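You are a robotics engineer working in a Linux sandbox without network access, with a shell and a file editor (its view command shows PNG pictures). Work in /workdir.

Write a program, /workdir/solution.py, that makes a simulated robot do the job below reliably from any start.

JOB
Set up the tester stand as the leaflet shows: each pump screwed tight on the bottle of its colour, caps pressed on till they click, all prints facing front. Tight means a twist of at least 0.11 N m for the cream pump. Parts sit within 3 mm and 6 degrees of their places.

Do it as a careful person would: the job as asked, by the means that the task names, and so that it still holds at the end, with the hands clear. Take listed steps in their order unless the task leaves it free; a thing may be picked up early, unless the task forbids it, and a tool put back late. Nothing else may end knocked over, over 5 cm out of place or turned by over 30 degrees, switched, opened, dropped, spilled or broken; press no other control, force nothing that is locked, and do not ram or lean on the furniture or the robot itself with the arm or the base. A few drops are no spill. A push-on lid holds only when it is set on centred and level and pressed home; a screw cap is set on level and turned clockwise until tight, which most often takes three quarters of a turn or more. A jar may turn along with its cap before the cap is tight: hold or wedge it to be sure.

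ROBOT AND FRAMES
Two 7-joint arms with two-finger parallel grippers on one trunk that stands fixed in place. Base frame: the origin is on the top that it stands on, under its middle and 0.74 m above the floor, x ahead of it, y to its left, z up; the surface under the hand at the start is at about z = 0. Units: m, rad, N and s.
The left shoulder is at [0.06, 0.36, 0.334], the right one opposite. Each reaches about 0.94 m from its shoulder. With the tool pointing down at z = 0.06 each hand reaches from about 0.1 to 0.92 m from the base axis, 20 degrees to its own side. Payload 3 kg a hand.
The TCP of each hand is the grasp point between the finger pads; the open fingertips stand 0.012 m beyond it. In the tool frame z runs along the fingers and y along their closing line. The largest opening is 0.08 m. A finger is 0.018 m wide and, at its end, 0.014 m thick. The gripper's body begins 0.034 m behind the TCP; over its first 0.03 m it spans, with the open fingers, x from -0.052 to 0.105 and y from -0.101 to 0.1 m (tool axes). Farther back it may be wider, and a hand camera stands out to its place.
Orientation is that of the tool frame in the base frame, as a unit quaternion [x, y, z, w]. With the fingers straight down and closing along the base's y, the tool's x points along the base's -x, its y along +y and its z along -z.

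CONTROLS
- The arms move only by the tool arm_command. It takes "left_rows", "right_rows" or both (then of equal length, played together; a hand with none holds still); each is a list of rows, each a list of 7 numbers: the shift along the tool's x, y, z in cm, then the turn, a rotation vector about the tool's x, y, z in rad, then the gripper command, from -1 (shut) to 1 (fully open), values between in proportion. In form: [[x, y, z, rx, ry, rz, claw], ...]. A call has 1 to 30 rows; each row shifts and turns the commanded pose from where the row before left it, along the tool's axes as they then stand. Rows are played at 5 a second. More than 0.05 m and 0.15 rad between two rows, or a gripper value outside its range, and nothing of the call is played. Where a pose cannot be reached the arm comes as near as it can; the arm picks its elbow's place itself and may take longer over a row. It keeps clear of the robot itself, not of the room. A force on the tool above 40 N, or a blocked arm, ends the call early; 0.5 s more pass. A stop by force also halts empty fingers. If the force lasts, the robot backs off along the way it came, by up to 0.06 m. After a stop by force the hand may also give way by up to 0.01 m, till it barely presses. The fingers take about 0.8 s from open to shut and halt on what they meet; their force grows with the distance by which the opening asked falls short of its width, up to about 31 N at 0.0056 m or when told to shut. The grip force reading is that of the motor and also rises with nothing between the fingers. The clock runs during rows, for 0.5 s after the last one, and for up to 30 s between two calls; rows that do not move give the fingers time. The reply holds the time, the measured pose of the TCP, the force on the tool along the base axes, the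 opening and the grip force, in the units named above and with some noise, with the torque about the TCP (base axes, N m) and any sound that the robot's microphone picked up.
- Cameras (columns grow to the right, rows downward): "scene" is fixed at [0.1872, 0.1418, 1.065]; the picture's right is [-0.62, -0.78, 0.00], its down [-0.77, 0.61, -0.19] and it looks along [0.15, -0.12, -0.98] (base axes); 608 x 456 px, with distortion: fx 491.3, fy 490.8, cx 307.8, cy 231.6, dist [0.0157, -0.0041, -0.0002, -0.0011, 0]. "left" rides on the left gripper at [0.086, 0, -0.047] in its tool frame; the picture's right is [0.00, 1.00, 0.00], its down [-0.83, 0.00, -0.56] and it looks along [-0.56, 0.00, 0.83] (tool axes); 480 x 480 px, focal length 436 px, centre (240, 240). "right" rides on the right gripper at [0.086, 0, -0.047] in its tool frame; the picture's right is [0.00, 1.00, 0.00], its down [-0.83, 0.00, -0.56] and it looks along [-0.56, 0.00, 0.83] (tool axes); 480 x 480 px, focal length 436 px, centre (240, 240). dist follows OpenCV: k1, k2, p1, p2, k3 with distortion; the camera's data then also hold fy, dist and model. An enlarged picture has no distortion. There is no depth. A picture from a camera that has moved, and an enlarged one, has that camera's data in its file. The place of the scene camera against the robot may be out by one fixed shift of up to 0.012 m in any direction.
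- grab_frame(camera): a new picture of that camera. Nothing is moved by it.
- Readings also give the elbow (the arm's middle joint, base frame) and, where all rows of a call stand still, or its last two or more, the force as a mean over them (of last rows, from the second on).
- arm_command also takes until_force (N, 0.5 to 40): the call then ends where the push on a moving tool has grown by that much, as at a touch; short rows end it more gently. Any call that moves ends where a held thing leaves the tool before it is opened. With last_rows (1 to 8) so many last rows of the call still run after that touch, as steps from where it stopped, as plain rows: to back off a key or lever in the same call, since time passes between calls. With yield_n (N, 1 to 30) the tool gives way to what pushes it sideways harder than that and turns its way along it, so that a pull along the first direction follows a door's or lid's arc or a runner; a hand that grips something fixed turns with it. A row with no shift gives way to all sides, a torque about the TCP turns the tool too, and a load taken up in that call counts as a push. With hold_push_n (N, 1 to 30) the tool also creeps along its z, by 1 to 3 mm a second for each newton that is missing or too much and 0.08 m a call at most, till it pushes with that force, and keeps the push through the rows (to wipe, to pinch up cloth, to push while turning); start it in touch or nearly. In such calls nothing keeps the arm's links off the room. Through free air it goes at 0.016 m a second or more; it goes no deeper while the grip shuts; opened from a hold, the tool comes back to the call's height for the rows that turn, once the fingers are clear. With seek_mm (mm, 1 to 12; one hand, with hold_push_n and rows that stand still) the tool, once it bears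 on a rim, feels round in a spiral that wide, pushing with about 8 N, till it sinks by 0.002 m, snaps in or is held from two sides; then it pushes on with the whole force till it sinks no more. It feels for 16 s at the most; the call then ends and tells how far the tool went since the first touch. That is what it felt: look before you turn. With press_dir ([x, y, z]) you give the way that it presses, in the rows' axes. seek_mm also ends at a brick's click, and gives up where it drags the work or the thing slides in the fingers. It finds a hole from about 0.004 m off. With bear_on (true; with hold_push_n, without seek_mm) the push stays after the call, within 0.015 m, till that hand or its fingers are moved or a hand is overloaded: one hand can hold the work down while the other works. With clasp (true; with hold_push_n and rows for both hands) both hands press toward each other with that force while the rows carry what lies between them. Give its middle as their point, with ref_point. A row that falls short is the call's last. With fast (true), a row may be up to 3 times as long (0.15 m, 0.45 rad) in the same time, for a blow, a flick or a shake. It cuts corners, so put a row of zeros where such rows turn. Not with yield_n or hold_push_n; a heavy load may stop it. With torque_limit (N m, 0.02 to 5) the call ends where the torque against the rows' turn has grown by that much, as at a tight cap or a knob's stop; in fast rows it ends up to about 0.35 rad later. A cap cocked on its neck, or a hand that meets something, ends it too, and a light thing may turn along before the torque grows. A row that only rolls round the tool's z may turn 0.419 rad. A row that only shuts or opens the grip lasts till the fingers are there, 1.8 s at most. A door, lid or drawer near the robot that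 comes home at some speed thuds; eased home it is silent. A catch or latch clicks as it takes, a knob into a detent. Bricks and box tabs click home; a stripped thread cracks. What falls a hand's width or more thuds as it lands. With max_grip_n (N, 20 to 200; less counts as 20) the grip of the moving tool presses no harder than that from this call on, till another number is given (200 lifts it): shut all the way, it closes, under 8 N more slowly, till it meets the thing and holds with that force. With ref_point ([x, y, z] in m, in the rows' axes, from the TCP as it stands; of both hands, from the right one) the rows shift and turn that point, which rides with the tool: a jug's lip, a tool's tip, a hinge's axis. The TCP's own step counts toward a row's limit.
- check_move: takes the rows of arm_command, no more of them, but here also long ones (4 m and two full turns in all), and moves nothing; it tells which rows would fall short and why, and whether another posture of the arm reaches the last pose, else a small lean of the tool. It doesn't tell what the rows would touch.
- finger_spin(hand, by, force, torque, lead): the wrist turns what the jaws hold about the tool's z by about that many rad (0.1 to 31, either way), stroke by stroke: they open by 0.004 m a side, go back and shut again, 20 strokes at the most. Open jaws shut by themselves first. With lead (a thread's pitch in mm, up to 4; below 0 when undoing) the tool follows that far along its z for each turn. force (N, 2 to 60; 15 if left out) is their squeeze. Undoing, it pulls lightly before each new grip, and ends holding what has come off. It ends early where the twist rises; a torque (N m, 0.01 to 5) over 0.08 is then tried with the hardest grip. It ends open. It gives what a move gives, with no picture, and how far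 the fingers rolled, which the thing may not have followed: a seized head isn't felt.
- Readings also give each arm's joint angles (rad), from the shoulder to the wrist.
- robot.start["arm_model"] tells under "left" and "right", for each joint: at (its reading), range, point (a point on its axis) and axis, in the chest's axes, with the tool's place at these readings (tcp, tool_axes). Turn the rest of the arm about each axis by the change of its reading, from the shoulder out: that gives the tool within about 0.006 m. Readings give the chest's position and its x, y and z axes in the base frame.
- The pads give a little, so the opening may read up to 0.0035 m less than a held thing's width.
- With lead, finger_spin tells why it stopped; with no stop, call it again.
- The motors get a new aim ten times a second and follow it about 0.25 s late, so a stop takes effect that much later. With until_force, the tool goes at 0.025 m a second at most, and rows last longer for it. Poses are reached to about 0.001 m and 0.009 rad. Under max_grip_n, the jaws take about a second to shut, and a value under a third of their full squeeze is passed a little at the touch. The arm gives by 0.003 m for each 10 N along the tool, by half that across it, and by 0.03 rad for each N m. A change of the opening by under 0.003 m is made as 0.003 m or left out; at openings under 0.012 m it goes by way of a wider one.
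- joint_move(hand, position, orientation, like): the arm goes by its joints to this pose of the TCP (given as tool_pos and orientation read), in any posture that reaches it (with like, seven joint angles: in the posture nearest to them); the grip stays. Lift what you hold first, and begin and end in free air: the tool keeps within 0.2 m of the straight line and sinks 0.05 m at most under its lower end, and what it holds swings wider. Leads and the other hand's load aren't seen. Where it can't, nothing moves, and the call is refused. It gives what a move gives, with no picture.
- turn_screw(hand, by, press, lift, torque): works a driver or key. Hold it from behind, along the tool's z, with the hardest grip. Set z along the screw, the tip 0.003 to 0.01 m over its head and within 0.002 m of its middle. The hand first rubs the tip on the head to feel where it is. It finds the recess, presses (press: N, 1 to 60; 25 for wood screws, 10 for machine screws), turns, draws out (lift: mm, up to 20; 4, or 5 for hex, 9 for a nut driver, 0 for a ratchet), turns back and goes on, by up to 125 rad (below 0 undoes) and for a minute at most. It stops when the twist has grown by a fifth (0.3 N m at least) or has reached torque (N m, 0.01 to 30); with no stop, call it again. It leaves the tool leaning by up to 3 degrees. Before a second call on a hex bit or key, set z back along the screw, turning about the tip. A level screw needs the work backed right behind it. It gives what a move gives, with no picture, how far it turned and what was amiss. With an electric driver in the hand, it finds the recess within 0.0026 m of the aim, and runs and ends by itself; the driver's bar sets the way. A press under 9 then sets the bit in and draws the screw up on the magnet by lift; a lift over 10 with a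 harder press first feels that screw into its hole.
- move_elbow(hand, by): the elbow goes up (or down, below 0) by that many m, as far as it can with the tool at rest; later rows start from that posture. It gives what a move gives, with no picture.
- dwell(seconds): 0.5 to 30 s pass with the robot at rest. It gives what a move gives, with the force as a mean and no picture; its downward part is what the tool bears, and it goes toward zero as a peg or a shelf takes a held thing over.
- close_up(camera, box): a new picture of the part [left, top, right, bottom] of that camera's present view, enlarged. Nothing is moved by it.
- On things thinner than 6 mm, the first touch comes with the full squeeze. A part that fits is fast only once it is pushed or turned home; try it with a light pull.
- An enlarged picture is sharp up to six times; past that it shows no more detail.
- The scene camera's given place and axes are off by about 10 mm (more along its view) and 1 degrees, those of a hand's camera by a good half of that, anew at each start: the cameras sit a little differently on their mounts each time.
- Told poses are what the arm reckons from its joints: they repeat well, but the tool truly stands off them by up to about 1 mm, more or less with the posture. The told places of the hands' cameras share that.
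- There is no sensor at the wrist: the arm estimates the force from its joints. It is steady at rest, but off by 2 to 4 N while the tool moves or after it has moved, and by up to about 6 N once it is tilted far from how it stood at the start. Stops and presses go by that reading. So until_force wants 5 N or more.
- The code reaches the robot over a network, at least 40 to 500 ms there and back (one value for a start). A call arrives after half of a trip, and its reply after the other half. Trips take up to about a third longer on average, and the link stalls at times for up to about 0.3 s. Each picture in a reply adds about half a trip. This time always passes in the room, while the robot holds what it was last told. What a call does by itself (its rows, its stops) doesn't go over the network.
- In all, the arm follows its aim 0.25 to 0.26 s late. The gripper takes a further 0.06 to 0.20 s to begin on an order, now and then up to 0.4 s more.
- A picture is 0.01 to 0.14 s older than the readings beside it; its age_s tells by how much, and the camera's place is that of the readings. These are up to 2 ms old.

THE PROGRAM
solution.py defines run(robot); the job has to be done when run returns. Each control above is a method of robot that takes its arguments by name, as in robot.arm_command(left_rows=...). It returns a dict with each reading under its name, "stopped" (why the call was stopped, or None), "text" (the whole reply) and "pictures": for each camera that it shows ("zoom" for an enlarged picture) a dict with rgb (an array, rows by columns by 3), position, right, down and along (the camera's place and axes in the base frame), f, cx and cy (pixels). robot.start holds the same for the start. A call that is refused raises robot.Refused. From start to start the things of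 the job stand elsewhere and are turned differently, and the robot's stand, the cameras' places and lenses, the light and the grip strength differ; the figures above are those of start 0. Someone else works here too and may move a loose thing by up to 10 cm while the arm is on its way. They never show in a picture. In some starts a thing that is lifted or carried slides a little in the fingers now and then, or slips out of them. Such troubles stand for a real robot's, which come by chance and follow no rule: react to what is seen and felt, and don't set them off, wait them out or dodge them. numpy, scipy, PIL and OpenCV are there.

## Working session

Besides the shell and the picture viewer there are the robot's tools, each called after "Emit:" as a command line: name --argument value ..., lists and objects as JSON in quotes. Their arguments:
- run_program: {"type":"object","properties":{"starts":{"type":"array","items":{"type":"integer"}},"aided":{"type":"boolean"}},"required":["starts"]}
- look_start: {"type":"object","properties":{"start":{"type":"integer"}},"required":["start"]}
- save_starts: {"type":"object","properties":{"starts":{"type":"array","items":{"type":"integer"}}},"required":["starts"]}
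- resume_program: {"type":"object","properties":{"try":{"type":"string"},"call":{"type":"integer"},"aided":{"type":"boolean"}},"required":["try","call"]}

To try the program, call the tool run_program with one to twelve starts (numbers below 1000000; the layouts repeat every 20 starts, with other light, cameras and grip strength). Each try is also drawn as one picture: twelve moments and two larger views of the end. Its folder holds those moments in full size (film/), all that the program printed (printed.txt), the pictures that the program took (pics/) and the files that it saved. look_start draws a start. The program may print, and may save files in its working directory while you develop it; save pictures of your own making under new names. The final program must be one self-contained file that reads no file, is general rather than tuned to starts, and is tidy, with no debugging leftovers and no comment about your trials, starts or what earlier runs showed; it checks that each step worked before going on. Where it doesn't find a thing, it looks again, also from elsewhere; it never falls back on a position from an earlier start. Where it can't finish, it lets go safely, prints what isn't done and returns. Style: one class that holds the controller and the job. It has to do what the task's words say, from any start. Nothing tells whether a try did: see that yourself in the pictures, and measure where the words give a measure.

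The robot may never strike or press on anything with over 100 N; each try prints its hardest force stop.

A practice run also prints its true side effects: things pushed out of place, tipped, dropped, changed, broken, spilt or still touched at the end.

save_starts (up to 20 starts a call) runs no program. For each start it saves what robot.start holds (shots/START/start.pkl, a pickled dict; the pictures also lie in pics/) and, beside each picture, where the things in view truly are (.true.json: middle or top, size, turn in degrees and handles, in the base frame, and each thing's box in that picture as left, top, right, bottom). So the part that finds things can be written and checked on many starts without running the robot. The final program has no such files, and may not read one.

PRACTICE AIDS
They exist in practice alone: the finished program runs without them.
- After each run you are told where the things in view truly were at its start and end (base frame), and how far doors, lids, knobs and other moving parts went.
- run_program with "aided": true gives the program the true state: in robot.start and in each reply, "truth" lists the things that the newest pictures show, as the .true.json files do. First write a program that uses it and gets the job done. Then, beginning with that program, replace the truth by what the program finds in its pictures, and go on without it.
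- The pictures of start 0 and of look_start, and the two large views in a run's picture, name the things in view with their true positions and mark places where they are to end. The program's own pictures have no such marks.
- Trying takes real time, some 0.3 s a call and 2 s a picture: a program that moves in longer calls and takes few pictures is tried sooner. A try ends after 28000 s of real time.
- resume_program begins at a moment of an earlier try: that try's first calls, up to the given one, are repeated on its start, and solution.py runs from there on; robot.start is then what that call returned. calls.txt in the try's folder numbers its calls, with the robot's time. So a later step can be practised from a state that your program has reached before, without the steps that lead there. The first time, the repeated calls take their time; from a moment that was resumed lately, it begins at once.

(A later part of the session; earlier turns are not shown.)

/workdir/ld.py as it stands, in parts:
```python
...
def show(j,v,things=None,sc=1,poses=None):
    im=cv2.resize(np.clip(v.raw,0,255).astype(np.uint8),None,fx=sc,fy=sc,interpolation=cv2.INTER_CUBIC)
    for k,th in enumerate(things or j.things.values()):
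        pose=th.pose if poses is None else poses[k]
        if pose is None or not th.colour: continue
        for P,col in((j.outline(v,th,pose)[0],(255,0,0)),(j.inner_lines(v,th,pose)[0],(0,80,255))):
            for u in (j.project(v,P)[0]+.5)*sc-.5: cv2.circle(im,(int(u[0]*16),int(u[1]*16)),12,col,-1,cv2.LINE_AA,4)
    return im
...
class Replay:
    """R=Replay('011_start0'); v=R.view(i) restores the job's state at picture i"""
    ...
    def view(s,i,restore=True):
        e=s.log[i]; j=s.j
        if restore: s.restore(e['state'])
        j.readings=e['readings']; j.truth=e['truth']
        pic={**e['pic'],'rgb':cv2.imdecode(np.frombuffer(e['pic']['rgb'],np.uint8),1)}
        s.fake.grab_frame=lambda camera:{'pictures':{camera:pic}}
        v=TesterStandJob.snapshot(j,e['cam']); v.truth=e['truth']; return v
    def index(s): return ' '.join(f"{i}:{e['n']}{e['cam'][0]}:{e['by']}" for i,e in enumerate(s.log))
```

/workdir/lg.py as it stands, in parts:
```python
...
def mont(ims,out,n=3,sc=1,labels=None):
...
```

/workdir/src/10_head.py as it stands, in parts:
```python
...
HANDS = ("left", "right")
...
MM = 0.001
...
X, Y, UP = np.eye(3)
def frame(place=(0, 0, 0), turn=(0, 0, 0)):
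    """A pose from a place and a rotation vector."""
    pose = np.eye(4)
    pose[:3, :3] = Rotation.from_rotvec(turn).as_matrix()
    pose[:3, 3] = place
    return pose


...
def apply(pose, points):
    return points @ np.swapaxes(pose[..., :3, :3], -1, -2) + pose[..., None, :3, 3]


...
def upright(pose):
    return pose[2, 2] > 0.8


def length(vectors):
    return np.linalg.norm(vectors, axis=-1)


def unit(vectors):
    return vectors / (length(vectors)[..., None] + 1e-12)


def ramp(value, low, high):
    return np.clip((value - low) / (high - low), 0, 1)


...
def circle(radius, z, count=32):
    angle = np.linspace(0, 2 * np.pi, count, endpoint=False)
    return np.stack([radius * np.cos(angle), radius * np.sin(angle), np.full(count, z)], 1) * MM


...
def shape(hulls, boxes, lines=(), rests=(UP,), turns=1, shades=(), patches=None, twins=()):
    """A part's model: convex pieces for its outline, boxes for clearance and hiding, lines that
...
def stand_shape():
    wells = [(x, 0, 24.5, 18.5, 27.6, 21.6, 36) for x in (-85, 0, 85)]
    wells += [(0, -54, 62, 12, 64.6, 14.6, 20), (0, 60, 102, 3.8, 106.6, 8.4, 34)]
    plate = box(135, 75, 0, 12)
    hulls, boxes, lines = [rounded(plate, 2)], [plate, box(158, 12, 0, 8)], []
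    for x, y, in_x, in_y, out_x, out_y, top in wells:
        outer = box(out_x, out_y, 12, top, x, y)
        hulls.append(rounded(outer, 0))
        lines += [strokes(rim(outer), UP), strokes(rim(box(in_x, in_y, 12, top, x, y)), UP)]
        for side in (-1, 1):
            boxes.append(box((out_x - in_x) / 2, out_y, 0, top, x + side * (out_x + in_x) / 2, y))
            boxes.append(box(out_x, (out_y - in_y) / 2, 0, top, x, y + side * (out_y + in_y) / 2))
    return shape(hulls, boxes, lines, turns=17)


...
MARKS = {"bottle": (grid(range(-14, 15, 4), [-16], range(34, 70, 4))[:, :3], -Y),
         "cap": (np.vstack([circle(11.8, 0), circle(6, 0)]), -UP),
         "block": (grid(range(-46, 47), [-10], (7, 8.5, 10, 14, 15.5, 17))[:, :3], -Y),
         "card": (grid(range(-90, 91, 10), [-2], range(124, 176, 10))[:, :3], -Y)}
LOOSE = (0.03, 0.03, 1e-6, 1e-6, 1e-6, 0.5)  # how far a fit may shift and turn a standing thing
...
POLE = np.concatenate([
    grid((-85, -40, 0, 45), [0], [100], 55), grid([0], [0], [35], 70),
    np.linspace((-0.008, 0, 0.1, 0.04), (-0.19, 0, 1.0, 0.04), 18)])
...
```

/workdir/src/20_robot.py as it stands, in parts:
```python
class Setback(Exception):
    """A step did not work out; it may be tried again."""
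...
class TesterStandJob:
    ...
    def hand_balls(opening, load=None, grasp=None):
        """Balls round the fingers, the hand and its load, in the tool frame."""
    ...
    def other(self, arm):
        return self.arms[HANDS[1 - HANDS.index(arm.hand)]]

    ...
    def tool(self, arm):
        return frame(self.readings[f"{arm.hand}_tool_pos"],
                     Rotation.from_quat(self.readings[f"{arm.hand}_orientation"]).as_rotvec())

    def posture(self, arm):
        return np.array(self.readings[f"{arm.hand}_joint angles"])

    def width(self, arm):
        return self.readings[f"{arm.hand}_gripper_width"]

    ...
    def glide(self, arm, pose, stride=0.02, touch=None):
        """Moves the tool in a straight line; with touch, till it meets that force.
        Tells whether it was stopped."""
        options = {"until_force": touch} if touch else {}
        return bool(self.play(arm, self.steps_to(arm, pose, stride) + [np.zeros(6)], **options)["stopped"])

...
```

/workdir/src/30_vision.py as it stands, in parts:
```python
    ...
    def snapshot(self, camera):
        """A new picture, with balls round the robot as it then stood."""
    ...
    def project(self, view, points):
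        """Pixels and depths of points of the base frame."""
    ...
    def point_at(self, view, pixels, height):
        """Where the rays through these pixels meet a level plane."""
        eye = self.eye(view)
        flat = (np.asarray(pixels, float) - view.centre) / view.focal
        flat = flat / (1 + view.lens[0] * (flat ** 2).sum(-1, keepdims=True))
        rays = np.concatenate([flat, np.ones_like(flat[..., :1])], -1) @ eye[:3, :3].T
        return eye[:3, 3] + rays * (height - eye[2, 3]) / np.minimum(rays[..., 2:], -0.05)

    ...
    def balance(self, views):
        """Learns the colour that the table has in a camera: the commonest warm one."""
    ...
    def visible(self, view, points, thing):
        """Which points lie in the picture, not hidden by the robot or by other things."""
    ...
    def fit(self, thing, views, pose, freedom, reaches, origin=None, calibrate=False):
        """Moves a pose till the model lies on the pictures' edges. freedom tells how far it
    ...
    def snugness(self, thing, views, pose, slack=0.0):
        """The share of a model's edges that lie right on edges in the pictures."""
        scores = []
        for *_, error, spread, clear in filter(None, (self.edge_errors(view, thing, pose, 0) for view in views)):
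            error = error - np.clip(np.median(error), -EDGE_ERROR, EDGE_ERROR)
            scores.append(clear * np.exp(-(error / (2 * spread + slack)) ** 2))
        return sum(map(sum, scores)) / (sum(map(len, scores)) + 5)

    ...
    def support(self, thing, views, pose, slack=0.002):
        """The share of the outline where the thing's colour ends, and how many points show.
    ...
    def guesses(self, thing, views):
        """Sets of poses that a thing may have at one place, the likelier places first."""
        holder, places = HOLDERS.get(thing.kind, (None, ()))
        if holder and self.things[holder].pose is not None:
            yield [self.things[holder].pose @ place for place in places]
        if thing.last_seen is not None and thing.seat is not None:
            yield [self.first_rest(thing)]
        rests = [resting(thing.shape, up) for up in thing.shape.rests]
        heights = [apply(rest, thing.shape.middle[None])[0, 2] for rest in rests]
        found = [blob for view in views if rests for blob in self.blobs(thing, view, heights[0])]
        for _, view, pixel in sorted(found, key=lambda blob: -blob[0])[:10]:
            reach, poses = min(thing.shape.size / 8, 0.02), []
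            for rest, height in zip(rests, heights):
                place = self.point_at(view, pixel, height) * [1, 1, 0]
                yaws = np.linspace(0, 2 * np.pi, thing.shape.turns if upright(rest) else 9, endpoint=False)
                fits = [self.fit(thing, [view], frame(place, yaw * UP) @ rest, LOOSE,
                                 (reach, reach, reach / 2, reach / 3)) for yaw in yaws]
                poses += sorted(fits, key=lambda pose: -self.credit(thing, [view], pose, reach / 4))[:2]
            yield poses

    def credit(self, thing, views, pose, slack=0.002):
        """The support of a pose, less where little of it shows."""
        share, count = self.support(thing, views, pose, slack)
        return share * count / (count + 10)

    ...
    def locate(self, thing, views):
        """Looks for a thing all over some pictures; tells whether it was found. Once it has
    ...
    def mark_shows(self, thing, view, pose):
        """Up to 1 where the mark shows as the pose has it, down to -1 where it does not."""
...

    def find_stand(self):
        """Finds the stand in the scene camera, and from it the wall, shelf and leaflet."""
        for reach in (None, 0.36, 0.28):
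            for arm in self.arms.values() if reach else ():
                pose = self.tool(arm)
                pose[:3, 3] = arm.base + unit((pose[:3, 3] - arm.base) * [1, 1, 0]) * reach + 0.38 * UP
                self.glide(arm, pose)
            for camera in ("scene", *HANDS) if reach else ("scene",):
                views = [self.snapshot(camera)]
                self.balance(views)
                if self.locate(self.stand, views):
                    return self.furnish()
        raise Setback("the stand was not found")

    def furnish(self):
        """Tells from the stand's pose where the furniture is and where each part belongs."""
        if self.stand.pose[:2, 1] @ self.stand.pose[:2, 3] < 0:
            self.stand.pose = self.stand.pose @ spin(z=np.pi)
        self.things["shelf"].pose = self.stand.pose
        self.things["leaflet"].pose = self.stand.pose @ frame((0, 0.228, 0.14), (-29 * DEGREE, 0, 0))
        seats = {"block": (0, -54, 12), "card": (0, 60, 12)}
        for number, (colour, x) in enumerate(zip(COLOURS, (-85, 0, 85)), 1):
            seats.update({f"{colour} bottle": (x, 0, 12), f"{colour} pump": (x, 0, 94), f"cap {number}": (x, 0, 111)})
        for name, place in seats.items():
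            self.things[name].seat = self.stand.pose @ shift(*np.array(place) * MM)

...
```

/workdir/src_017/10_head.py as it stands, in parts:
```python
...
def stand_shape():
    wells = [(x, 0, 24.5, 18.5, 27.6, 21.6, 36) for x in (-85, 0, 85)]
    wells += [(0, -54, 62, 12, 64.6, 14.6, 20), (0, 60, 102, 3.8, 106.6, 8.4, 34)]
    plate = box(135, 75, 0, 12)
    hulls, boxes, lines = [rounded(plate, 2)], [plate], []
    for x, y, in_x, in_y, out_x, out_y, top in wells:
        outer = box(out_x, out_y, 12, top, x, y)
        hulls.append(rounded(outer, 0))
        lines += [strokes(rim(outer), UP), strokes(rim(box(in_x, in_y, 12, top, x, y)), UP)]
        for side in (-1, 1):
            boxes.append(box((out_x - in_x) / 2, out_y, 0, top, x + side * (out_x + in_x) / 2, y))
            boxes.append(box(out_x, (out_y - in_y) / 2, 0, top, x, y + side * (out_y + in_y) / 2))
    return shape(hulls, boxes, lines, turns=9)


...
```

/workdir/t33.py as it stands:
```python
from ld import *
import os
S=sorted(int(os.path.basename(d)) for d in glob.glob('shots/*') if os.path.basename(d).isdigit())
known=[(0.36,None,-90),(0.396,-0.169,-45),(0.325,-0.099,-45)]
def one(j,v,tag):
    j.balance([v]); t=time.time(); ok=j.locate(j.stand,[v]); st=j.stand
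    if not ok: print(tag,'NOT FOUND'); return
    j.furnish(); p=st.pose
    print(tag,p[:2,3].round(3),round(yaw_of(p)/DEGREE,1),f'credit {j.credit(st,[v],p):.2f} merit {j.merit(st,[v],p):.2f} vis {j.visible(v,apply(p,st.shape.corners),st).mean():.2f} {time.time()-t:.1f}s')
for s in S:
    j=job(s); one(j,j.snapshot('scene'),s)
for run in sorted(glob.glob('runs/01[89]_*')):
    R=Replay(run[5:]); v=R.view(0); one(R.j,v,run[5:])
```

View /workdir/pics/a.png

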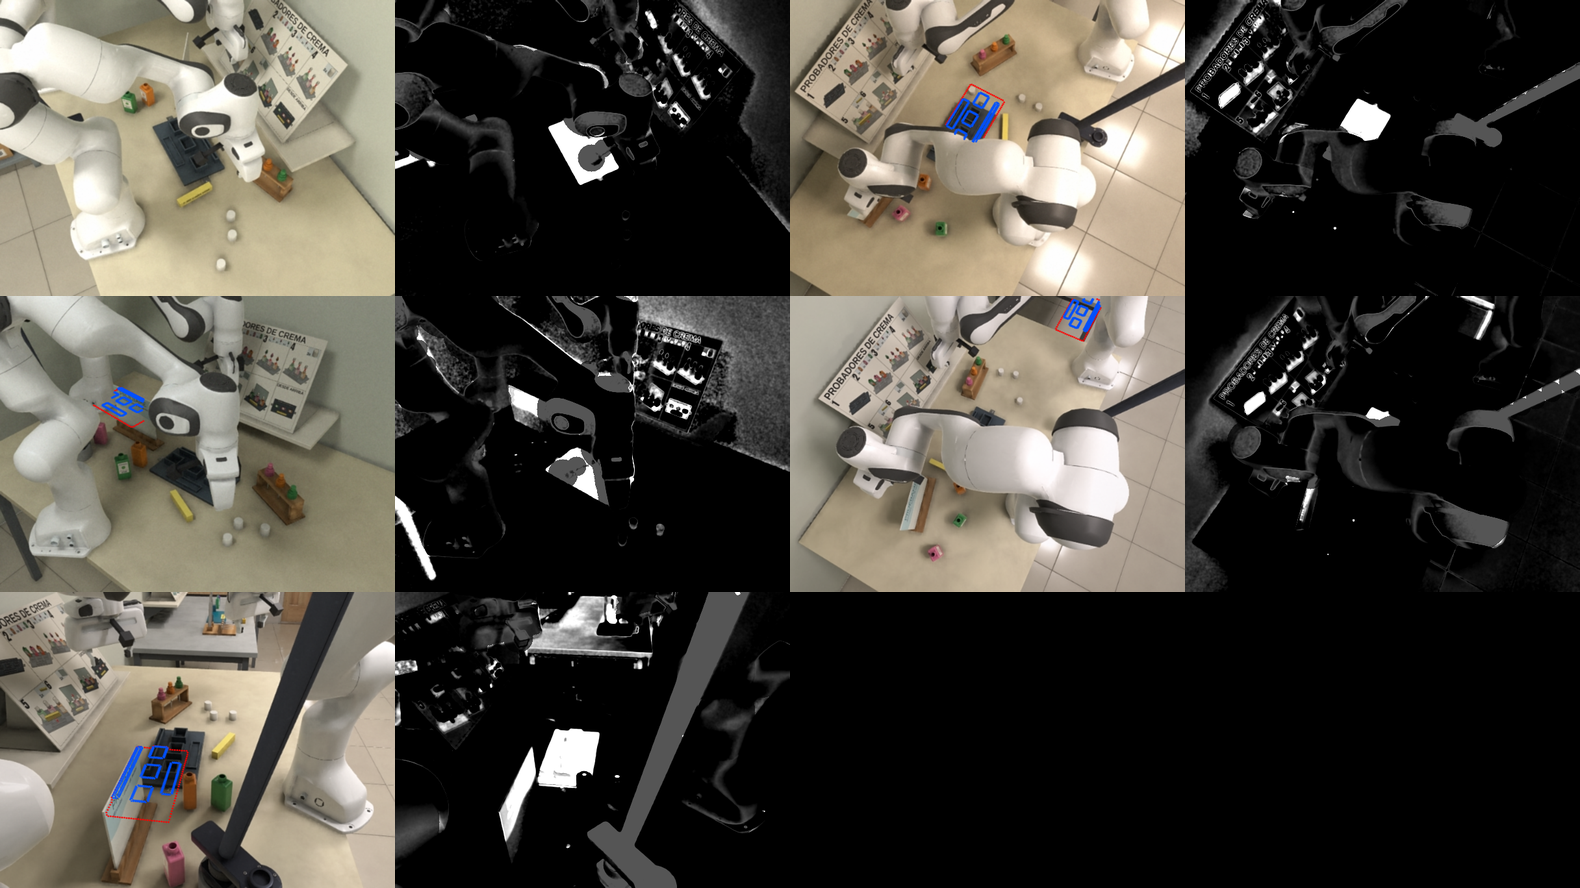

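```bash
cd /workdir && python - <<'EOF'
p='/workdir/src/30_vision.py'; s=open(p).read()
old=s[s.index("            reach, poses = min(thing.shape.size / 8, 0.02), []"):s.index("            yield poses\n")]
new='''            reach, poses = min(thing.shape.size / 8, 0.025), []
            asides = [np.zeros(3), *(circle(50, 0, 6) if thing is self.stand else ())]
            for rest, height in zip(rests, heights):
                place = self.point_at(view, pixel, height) * [1, 1, 0]
                yaws = np.linspace(0, 2 * np.pi, thing.shape.turns if upright(rest) else 9, endpoint=False)
                fits = [self.fit(thing, [view], frame(place + aside, yaw * UP) @ rest, LOOSE,
                                 (reach, reach / 2, reach / 3)) for aside, yaw in product(asides, yaws)]
                poses += sorted(fits, key=lambda pose: -self.credit(thing, [view], pose, reach / 4))[:1 + len(asides)]
'''
s=s.replace(old,new)
old=s[s.index("    def find_stand(self):"):s.index("    def furnish(self):")]
new='''    def find_stand(self):
        """Finds the stand in the scene camera; else the arms draw in, and their cameras help."""
        stand, best, found = self.stand, 0.45, None
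        for reach in (None, 0.36, 0.28):
            for arm in self.arms.values() if reach else ():
                pose = self.tool(arm)
                pose[:3, 3] = arm.base + unit((pose[:3, 3] - arm.base) * [1, 1, 0]) * reach + 0.38 * UP
                self.glide(arm, pose)
            for camera in ("scene", *HANDS) if reach else ("scene",):
                views = [self.snapshot(camera)]
                self.balance(views)
                if self.locate(stand, views):
                    shown = self.visible(views[0], apply(stand.pose, stand.shape.corners), stand).mean()
                    merit = self.merit(stand, views, stand.pose) * ramp(shown, 0.2, 0.7)
                    best, found = max((best, found), (merit, stand.pose), key=lambda fit: fit[0])
            if best > 0.58:
                break
        stand.pose = found
        if found is None:
            raise Setback("the stand was not found")
        self.furnish()

'''
s=s.replace(old,new)
open(p,'w').write(s)
p='/workdir/src/10_head.py'; s=open(p).read()
s=s.replace("return shape(hulls, boxes, lines, turns=17)","return shape(hulls, boxes, lines, turns=9)")
open(p,'w').write(s)
EOF
OMP_NUM_THREADS=1 timeout 560 python t33.py | awk '{ if ($0 ~ /NOT/ || $(NF-3) < 0.7) print }'
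```

```text
1 NOT FOUND
10 [0.363 0.06 ] -89.8 credit 0.74 merit 0.63 vis 1.00 1.7s
13 NOT FOUND
103 [0.387 0.194] -90.4 credit 0.87 merit 0.69 vis 1.00 1.1s
109 [ 0.327 -0.113] -43.8 credit 0.55 merit 0.54 vis 1.00 1.0s
110 [0.347 0.12 ] -90.3 credit 0.73 merit 0.66 vis 1.00 1.1s
111 NOT FOUND
113 [ 0.385 -0.194] -44.1 credit 0.81 merit 0.67 vis 1.00 0.6s
018_start25 [ 0.334 -0.14 ] -90.4 credit 0.74 merit 0.63 vis 1.00 1.1s
018_start34 [ 0.397 -0.017] -89.3 credit 0.80 merit 0.68 vis 1.00 0.6s
019_start33 [ 0.385 -0.169] -45.1 credit 0.72 merit 0.69 vis 1.00 0.6s
019_start36 [ 0.387 -0.081] -90.4 credit 0.63 merit 0.61 vis 0.89 1.2s
```

```bash
cd /workdir && cat > t34.py <<'EOF'
from ld import *
out=[]
for run in sorted(glob.glob('runs/01[789]_*')):
    try: R=Replay(run[5:])
    except Exception: continue
    j=R.j
    for c in R.d.get('calls',[]):
        if c['by']=='REFUSED' or c['control']!='arm_command': continue
        j.readings=c['reply']; arm=j.arms[c['hand']]; q=j.posture(arm); car=j.hand_balls(j.width(arm)); cen=apply(j.tool(arm),car[:,:3]); rad=car[:,3]
        g=[]
        for a in (arm,j.other(arm)):
            m=a.links==0; d=cdist(cen,a.centres[m])-rad[:,None]-a.radii[m]; g.append((d.min(),np.unravel_index(d.argmin(),d.shape)))
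        d=cdist(cen,POLE[:,:3])-rad[:,None]-POLE[:,3]; g.append((d.min(),np.unravel_index(d.argmin(),d.shape)))
        out.append((run[5:],c['n'],c['hand'][0],g,c['by'][:24],j.tool(arm)[:3,3],q,car))
for k,name in enumerate(('own','other','pole')):
    print(name); seen=set()
    for o in sorted(out,key=lambda o:o[3][k][0]):
        key=(o[0],o[2],round(o[3][k][0],2),tuple(o[5].round(1)))
        if key in seen: continue
        seen.add(key); b=o[3][k][1]; print(' ',o[0],o[1],o[2],f'{o[3][k][0]:.3f}',(o[7][b[0]]/MM).round(),int(b[1]),o[4],o[5].round(3),o[6].round(1))
        if len(seen)>9: break
EOF
OMP_NUM_THREADS=1 timeout 500 python t34.py; grep -n "take\|SETBACK\|set_down\|done\|REFUSED" runs/019_start39/notes.txt | cut -c1-170 | sed -n '1,24p'
```

```text
own
  019_start36 442 r 0.013 [ -9.  95. -43.   9.] 0 set_fingers<back_out<bac [ 0.198 -0.316  0.052] [ 0.4  0.3 -0.6  2.9 -2.3 -0.3 -0.5]
  019_start36 454 r 0.020 [-38.  -5. -57.  16.] 0 set_fingers<grip<take<ta [ 0.199 -0.318  0.022] [ 0.5  0.4  0.1  2.8  2.6 -0.2  0.3]
  017_start5 401 r 0.021 [ 92.   0. -64.  32.] 1 set_fingers<take<install [ 0.266 -0.437  0.07 ] [-1.1  0.2  1.   2.8  2.4 -0.3 -1.8]
  017_start5 407 r 0.021 [ 92.   0. -64.  32.] 0 glide<settle<grip<take<i [ 0.265 -0.437  0.02 ] [-0.1  0.3  0.   2.8  2.2 -0.  -1.5]
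  019_start36 432 r 0.021 [ -9.  95. -43.   9.] 0 glide<take<take<fetch<in [ 0.2   -0.317  0.054] [ 0.4  0.3 -0.6  2.9 -2.4 -0.3 -0.5]
  019_start39 133 l 0.023 [ 92.   0. -64.  32.] 1 glide<settle<grip<take<t [0.208 0.321 0.075] [-1.6 -0.2  1.7  3.   0.6  1.  -0.1]
  017_start5 405 r 0.025 [ 92.   0. -64.  32.] 1 glide<settle<take<instal [ 0.265 -0.437  0.054] [-0.9  0.2  0.8  2.8  2.2 -0.2 -1.5]
  017_start5 365 r 0.029 [ 92.   0. -64.  32.] 0 glide<settle<grip<take<i [ 0.268 -0.32   0.019] [ 0.5  0.3  0.   2.8  2.3 -0.  -1.3]
  017_start5 369 r 0.030 [ 92.   0. -64.  32.] 1 glide<lift<take<install< [ 0.268 -0.32   0.07 ] [-0.6  0.2  1.1  2.9  2.3 -0.3 -1.4]
  019_start30 135 l 0.030 [ 92.   0. -64.  32.] 1 set_fingers<grip<take<ta [0.206 0.506 0.072] [ 1.4 -0.2 -1.9  2.9  2.2 -0.3 -2.7]
other
  017_start19 95 r 0.015 [ -9.  95. -43.   9.] 1 glide<grip<take<install< [0.213 0.311 0.113] [ 0.9  0.7  0.5  1.8 -0.3  0.5 -0.5]
  019_start39 87 r 0.016 [ 92.   0. -64.  32.] 1 glide<grip<take<take<fet [0.21  0.318 0.082] [ 0.4  1.1  0.9  1.8 -1.1  0.4 -3.2]
  018_start32 140 l 0.019 [ -9. -95. -43.   9.] 0 glide<grip<take<run<<mod [ 0.214 -0.317  0.022] [ 1.   0.9  0.4  1.7 -0.2  0.4 -0.7]
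  018_start32 142 l 0.026 [ -9. -95. -43.   9.] 0 glide<run<<module><_run_ [ 0.219 -0.312  0.052] [ 0.9  0.8  0.4  1.8 -0.2  0.4 -0.7]
  019_start39 460 l 0.032 [ -9. -95. -43.   9.] 3 glide<grip<take<take<fet [ 0.191 -0.237  0.022] [ 1.2  0.7  0.1  2.1 -0.   0.1 -0.2]
  017_start15 338 l 0.034 [  9.  95. -43.   9.] 0 glide<grip<take<install< [ 0.277 -0.415  0.022] [ 0.8  1.5  1.   1.  -1.1  0.9 -3.3]
  017_start15 340 l 0.034 [  9.  95. -43.   9.] 0 glide<lift<take<install< [ 0.279 -0.407  0.052] [ 0.7  1.4  1.   1.1 -1.1  0.9 -3.3]
  019_start39 463 l 0.035 [ -9. -95. -43.   9.] 0 glide<lift<take<take<fet [ 0.191 -0.236  0.052] [ 1.2  0.6  0.1  2.1 -0.   0.2 -0.2]
  019_start39 464 l 0.037 [ -9. -92. -60.  12.] 2 glide<lift<take<take<fet [ 0.19  -0.235  0.158] [ 1.2  0.4  0.2  2.2 -0.   0.4 -0.2]
  018_start37 75 l 0.038 [ 92.   0. -64.  32.] 0 glide<grip<take<run<<mod [ 0.279 -0.371  0.022] [ 0.8  1.3  0.8  1.1 -0.6  1.   1.7]
pole
  017_start13 94 r -0.044 [ 92.   0. -64.  32.] 3 glide<settle<grip<take<i [0.075 0.064 0.072] [ 0.4  0.4  0.9  2.6 -0.9  0.5  0.9]
  018_start22 205 l -0.041 [ 92.   0. -64.  32.] 3 glide<run<<module><_run_ [ 0.157 -0.04   0.05 ] [ 1.1  0.3  0.2  2.7 -0.2  0.2  0.8]
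  018_start22 201 l -0.040 [ 92.   0. -64.  32.] 3 glide<take<run<<module>< [ 0.157 -0.039  0.054] [ 1.1  0.3  0.2  2.7 -0.2  0.2  0.8]
  019_start33 162 l -0.027 [ 92.   0. -64.  32.] 3 set_fingers<let_go<set_d [0.076 0.064 0.074] [ 0.2  0.3  0.9  2.8 -2.1  0.  -1.8]
  017_start4 52 r -0.021 [-38.  -5. -57.  16.] 3 glide<grip<take<install< [ 0.111 -0.034  0.072] [ 1.2  0.1  0.2  2.9 -0.   0.2 -1.7]
  018_start23 153 r -0.020 [  0.  80. -88.  25.] 3 set_fingers<grip<take<ru [0.132 0.074 0.026] [ 0.5  0.6  0.7  2.5 -1.   0.4 -0.6]
  019_start39 579 r -0.018 [ -9. -92. -60.  12.] 3 glide<set_down<set_down< [0.162 0.078 0.048] [ 0.5  0.5  0.6  2.5 -1.   0.2 -3. ]
  018_start23 151 r -0.018 [ -9.  90. -60.  12.] 3 glide<settle<take<run<<m [0.133 0.074 0.052] [ 0.4  0.5  0.8  2.5 -0.9  0.4 -0.7]
  017_start13 96 r -0.017 [ 92.   0. -64.  32.] 3 glide<lift<take<install< [0.075 0.064 0.102] [ 0.3  0.4  1.1  2.6 -0.7  0.5  0.8]
  019_start39 583 r -0.015 [ -9. -95. -43.   9.] 3 glide<let_go<set_down<se [0.162 0.078 0.074] [ 0.4  0.4  0.8  2.6 -0.9  0.2 -3.1]
1:[49 92s p20] done a survey of the table right  
2:[49 92s p20] done a clear way to the price block right  
3:[51 114s p21]    take green bottle right up [-0.  0.  1.] grasp [ 0.  0. 75.] [-0.5   0.   -0.87] cost 1.7 top 0.135 votes [ 0.1 -1.4]
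4:[65 145s p23] SETBACK the right arm falls 4 mm short of its aim
5:[67 150s p23]    take green bottle right up [-0.  0.  1.] grasp [ 0.  0. 75.] [-0.5   0.   -0.87] cost 2.1 top 0.135 votes [ 0.1 -1.4]
6:[77 174s p25] SETBACK the right arm falls 3 mm short of its aim
7:[79 179s p25]    take green bottle right up [-0.  0.  1.] grasp [ 0.  0. 75.] [-0.5   0.   -0.87] cost 2.9 top 0.170 votes [ 0.1 -1.4]
8:[91 208s p27] SETBACK the right arm falls 8 mm short of its aim
9:[93 213s p27]    take green bottle right up [-0.  0.  1.] grasp [ 0.  0. 75.] [-0.5   0.   -0.87] cost 4.1 top 0.170 votes [ 0.1 -1.4]
10:[105 245s p29] SETBACK the right arm falls 7 mm short of its aim
11:[107 250s p29]    take green bottle right up [-0.  0.  1.] grasp [ 0.  0. 75.] [-0.5   0.   -0.87] cost 4.3 top 0.135 votes [ 0.1 -1.4]
12:[107 250s p29] SETBACK the right arm finds no clear way
13:[107 250s p29]    take green bottle right up [-0.  0.  1.] grasp [ 0.  0. 75.] [-0.5   0.   -0.87] cost 5.0 top 0.135 votes [ 0.1 -1.4]
14:[120 296s p31] SETBACK the right arm falls 4 mm short of its aim
15:[122 301s p31]    take green bottle left up [-0.  0.  1.] grasp [ 0.  0. 75.] [-0.   -0.71 -0.71] cost 2.3 top 0.135 votes [ 0.1 -1.4]
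18:[150 364s p37] done the green bottle in its socket left err [ 0.3 -0.6 -0.5] yaw -0.1 tilt 0.0/0 
19:[153 370s p38]    take pink bottle left up [-0. -0.  1.] grasp [ 0.  0. 72.] [ 0.  0. -1.] cost 1.6 top 0.135 votes [ 1.  -0.6]
22:[183 424s p45] done the pink bottle in its socket right err [ 0.1  0.4 -0.5] yaw 0.9 tilt 0.0/0 
23:[183 424s p45]    take orange bottle right up [ 0. -0.  1.] grasp [ 0.  0. 72.] [-0. -0. -1.] cost 1.0 top 0.135 votes [ 1.7 -0.2]
26:[207 472s p51] done the orange bottle in its socket right err [-0.1  0.4 -0.5] yaw -0.1 tilt 0.0/0 
27:[207 472s p51]    take green pump right up [-0. -0.  1.] grasp [ 0.  0. 14.] [ 0.  0. -1.] cost 0.6 top 0.121 votes [0.]
30:[238 527s p57] done the green pump on its bottle right err [ 0.3 -0.6  0. ] tilt 0.0/0 
32:[278 644s p60] done the green pump screwed tight right err [0.3 0.4 0. ] tilt 0.0/0 
33:[278 644s p60]    take pink pump right up [-0. -0.  1.] grasp [ 0.  0. 14.] [ 0.  0. -1.] cost 0.7 top 0.121 votes [0.]
```

```bash
cd /workdir && cat > t35.py <<'EOF'
from ld import *
ims=[]
def draw(j,v,im,b,col):
    C=np.array(list(product(*b.T))); P=j.project(v,C)[0]
    for a in range(8):
        for k in (1,2,4):
            if a&k==0: cv2.line(im,tuple(P[a].round().astype(int)),tuple(P[a|k].round().astype(int)),col,1,cv2.LINE_AA)
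for run in ('019_start33','019_start29','019_start39','019_start21'):
    R=Replay(run); j=R.j; c=[]
    for i in range(len(R.log)):
        e=R.log[i]
        if e['cam']=='scene' or e['state']['things']['rack'][0] is None: continue
        p=e['pic']; d=np.array([0.03,0,0.08])-p['position']; x,y,z=d@p['right'],d@p['down'],d@p['along']
        if z>0.15 and abs(x/z)<0.4 and abs(y/z)<0.4: c.append((z,i,-d[2]/length(d)))
    c.sort(key=lambda t:t[2]); print(run,np.round(c,2).tolist()[:12])
    for _,i,_ in c[:1]+c[-1:]:
        v=R.view(i); im=np.clip(v.raw*1.4,0,255).astype(np.uint8).copy()
        for b,col in eval(sys.argv[1]): draw(j,v,im,b,col)
        ims.append(im)
lg.mont(ims,'pics/a.png',4,0.85,['']*len(ims))
EOF
OMP_NUM_THREADS=1 python t35.py "[(box(100,25,85,110,-15),(255,0,0)),(box(50,50,0,85),(0,255,0))]"
```

```text
019_start33 [[0.22, 57.0, 0.59], [0.32, 65.0, 0.62], [0.32, 55.0, 0.63], [0.2, 56.0, 0.63], [0.2, 66.0, 0.64], [0.18, 46.0, 0.67], [0.3, 64.0, 0.96], [0.3, 54.0, 0.97]]
019_start29 [[0.4, 145.0, 0.67], [0.4, 127.0, 0.67], [0.32, 150.0, 0.69], [0.24, 42.0, 0.69], [0.3, 149.0, 0.74], [0.36, 118.0, 0.93], [0.36, 137.0, 0.93], [0.36, 119.0, 0.93], [0.36, 136.0, 0.93]]
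019_start39 [[0.48, 337.0, 0.44], [0.47, 263.0, 0.44], [0.48, 167.0, 0.44], [0.48, 191.0, 0.44], [0.47, 239.0, 0.44], [0.48, 143.0, 0.44], [0.48, 287.0, 0.44], [0.48, 215.0, 0.44], [0.47, 312.0, 0.44], [0.49, 101.0, 0.45], [0.41, 338.0, 0.52], [0.41, 144.0, 0.52]]
019_start21 [[0.42, 68.0, 0.15], [0.44, 66.0, 0.22], [0.45, 64.0, 0.3], [0.45, 69.0, 0.32], [0.47, 75.0, 0.34], [0.48, 78.0, 0.35], [0.48, 238.0, 0.46], [0.48, 262.0, 0.46], [0.48, 359.0, 0.46], [0.48, 335.0, 0.46], [0.48, 165.0, 0.46], [0.48, 189.0, 0.46]]
```

View /workdir/pics/a.png

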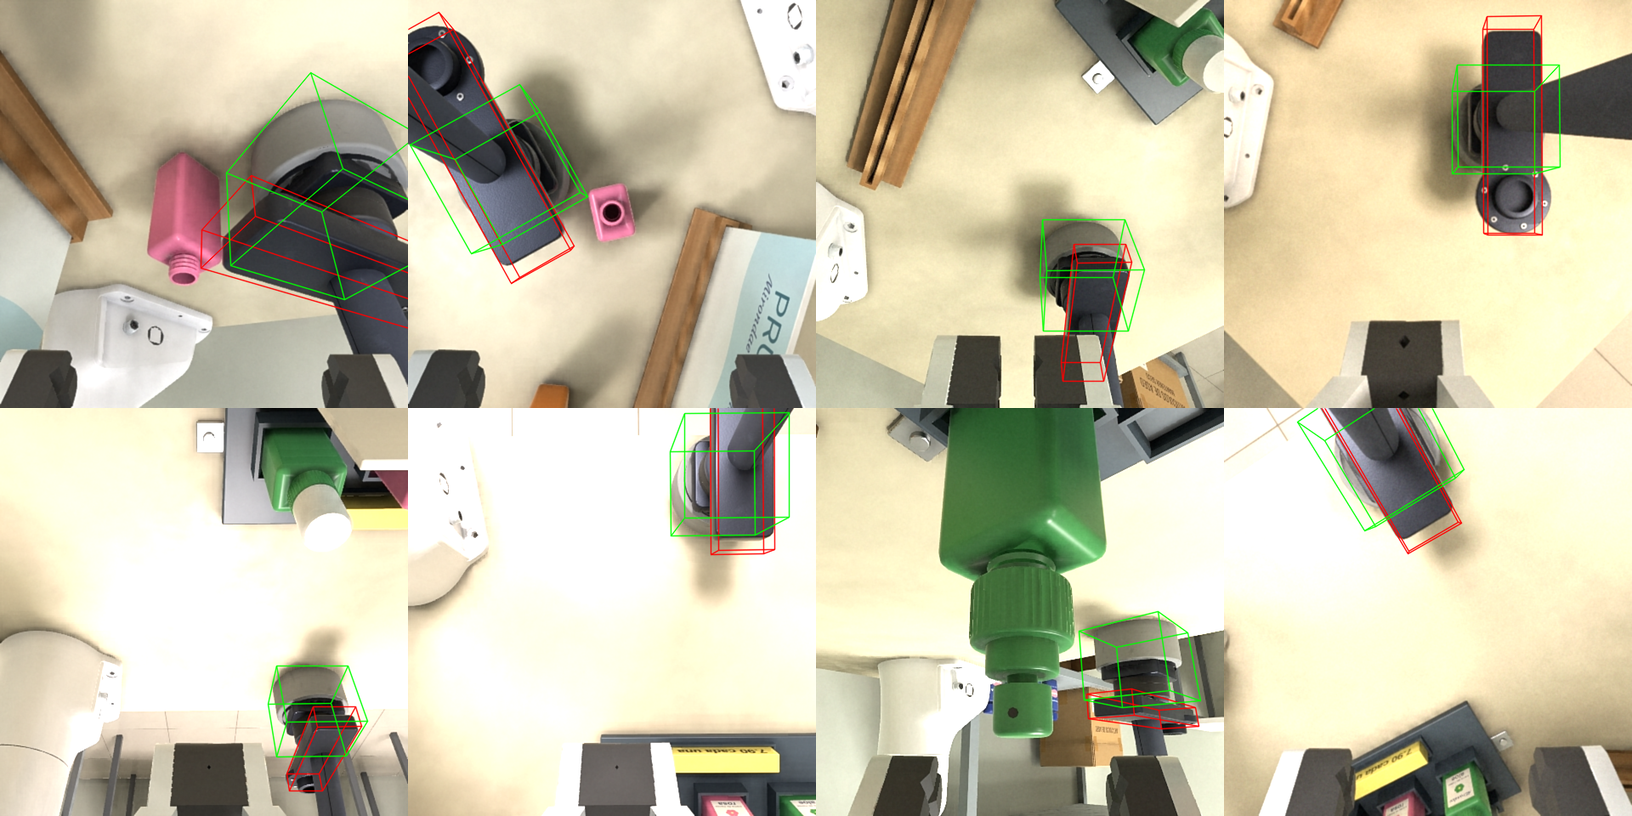

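```bash
cd /workdir && cat > t36.py <<'EOF'
from ld import *
ims=[]
for run in sorted(glob.glob('runs/019_*')):
    R=Replay(run[5:]); j=R.j
    for i,e in enumerate(R.log):
        if 'review' in e['by']:
            v=R.view(i); out=[]
            for t in j.things.values():
                if t.kind in MARKS or t.kind=='pump':
                    sup=j.support(t,[v],t.seat)
                    out.append(f"{t.name[:2]+t.name[-1]} s{j.snugness(t,[v],t.seat,0.001):.2f} c{sup[0]:.1f}"+(f" m{j.mark_shows(t,v,t.seat):.1f}" if t.kind in('bottle','block','card') else ''))
            print(run[9:],'|'.join(out)); ims.append(show(j,v)); break
lg.mont(ims,'pics/a.png',4,0.85,['']*len(ims))
EOF
OMP_NUM_THREADS=1 python t36.py
```

```text
start14 cad s0.90 c1.0 m1.0|blk s0.88 c0.9 m0.6|gre s0.81 c0.9 m0.7|grp s0.66 c0.0|pie s0.83 c0.7 m0.8|pip s0.65 c0.0|ore s0.81 c1.0 m0.7|orp s0.70 c0.1|ca1 s0.83 c0.5|ca2 s0.89 c0.1|ca3 s0.86 c0.5
start21 cad s0.83 c0.8 m0.9|blk s0.89 c0.8 m0.3|gre s0.73 c0.5 m0.7|grp s0.66 c0.0|pie s0.85 c0.3 m0.5|pip s0.73 c0.1|ore s0.75 c0.6 m0.4|orp s0.70 c0.2|ca1 s0.79 c0.2|ca2 s0.86 c0.2|ca3 s0.80 c0.5
start29 cad s0.90 c1.0 m0.9|blk s0.82 c0.9 m0.3|gre s0.82 c0.6 m0.4|grp s0.67 c0.2|pie s0.74 c0.3 m0.5|pip s0.68 c0.1|ore s0.71 c0.8 m0.7|orp s0.68 c0.0|ca1 s0.81 c0.7|ca2 s0.80 c0.0|ca3 s0.84 c0.0
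start30 cad s0.91 c1.0 m1.0|blk s0.91 c0.8 m0.5|gre s0.71 c0.6 m0.6|grp s0.67 c0.1|pie s0.87 c0.8 m0.7|pip s0.67 c0.1|ore s0.79 c1.0 m0.8|orp s0.61 c0.0|ca1 s0.80 c0.7|ca2 s0.84 c0.1|ca3 s0.76 c0.1
start31 cad s0.85 c0.9 m0.9|blk s0.80 c0.8 m-0.1|gre s0.81 c0.5 m0.4|grp s0.55 c0.2|pie s0.78 c0.0 m0.5|pip s0.62 c0.1|ore s0.78 c0.7 m0.6|orp s0.63 c0.0|ca1 s0.82 c0.7|ca2 s0.79 c0.0|ca3 s0.85 c0.0
start36 cad s0.86 c1.0 m0.8|blk s0.90 c0.9 m0.3|gre s0.82 c0.6 m0.6|grp s0.69 c-0.0|pie s0.66 c0.6 m0.5|pip s0.64 c0.1|ore s0.77 c0.6 m0.4|orp s0.68 c0.2|ca1 s0.85 c0.1|ca2 s0.83 c0.1|ca3 s0.84 c0.7
start39 cad s0.91 c1.0 m1.0|blk s0.90 c1.0 m0.6|gre s0.82 c0.8 m0.7|grp s0.73 c0.0|pie s0.75 c0.7 m0.8|pip s0.60 c0.0|ore s0.72 c0.9 m0.7|orp s0.60 c0.1|ca1 s0.88 c0.3|ca2 s0.78 c-0.0|ca3 s0.72 c0.4
```

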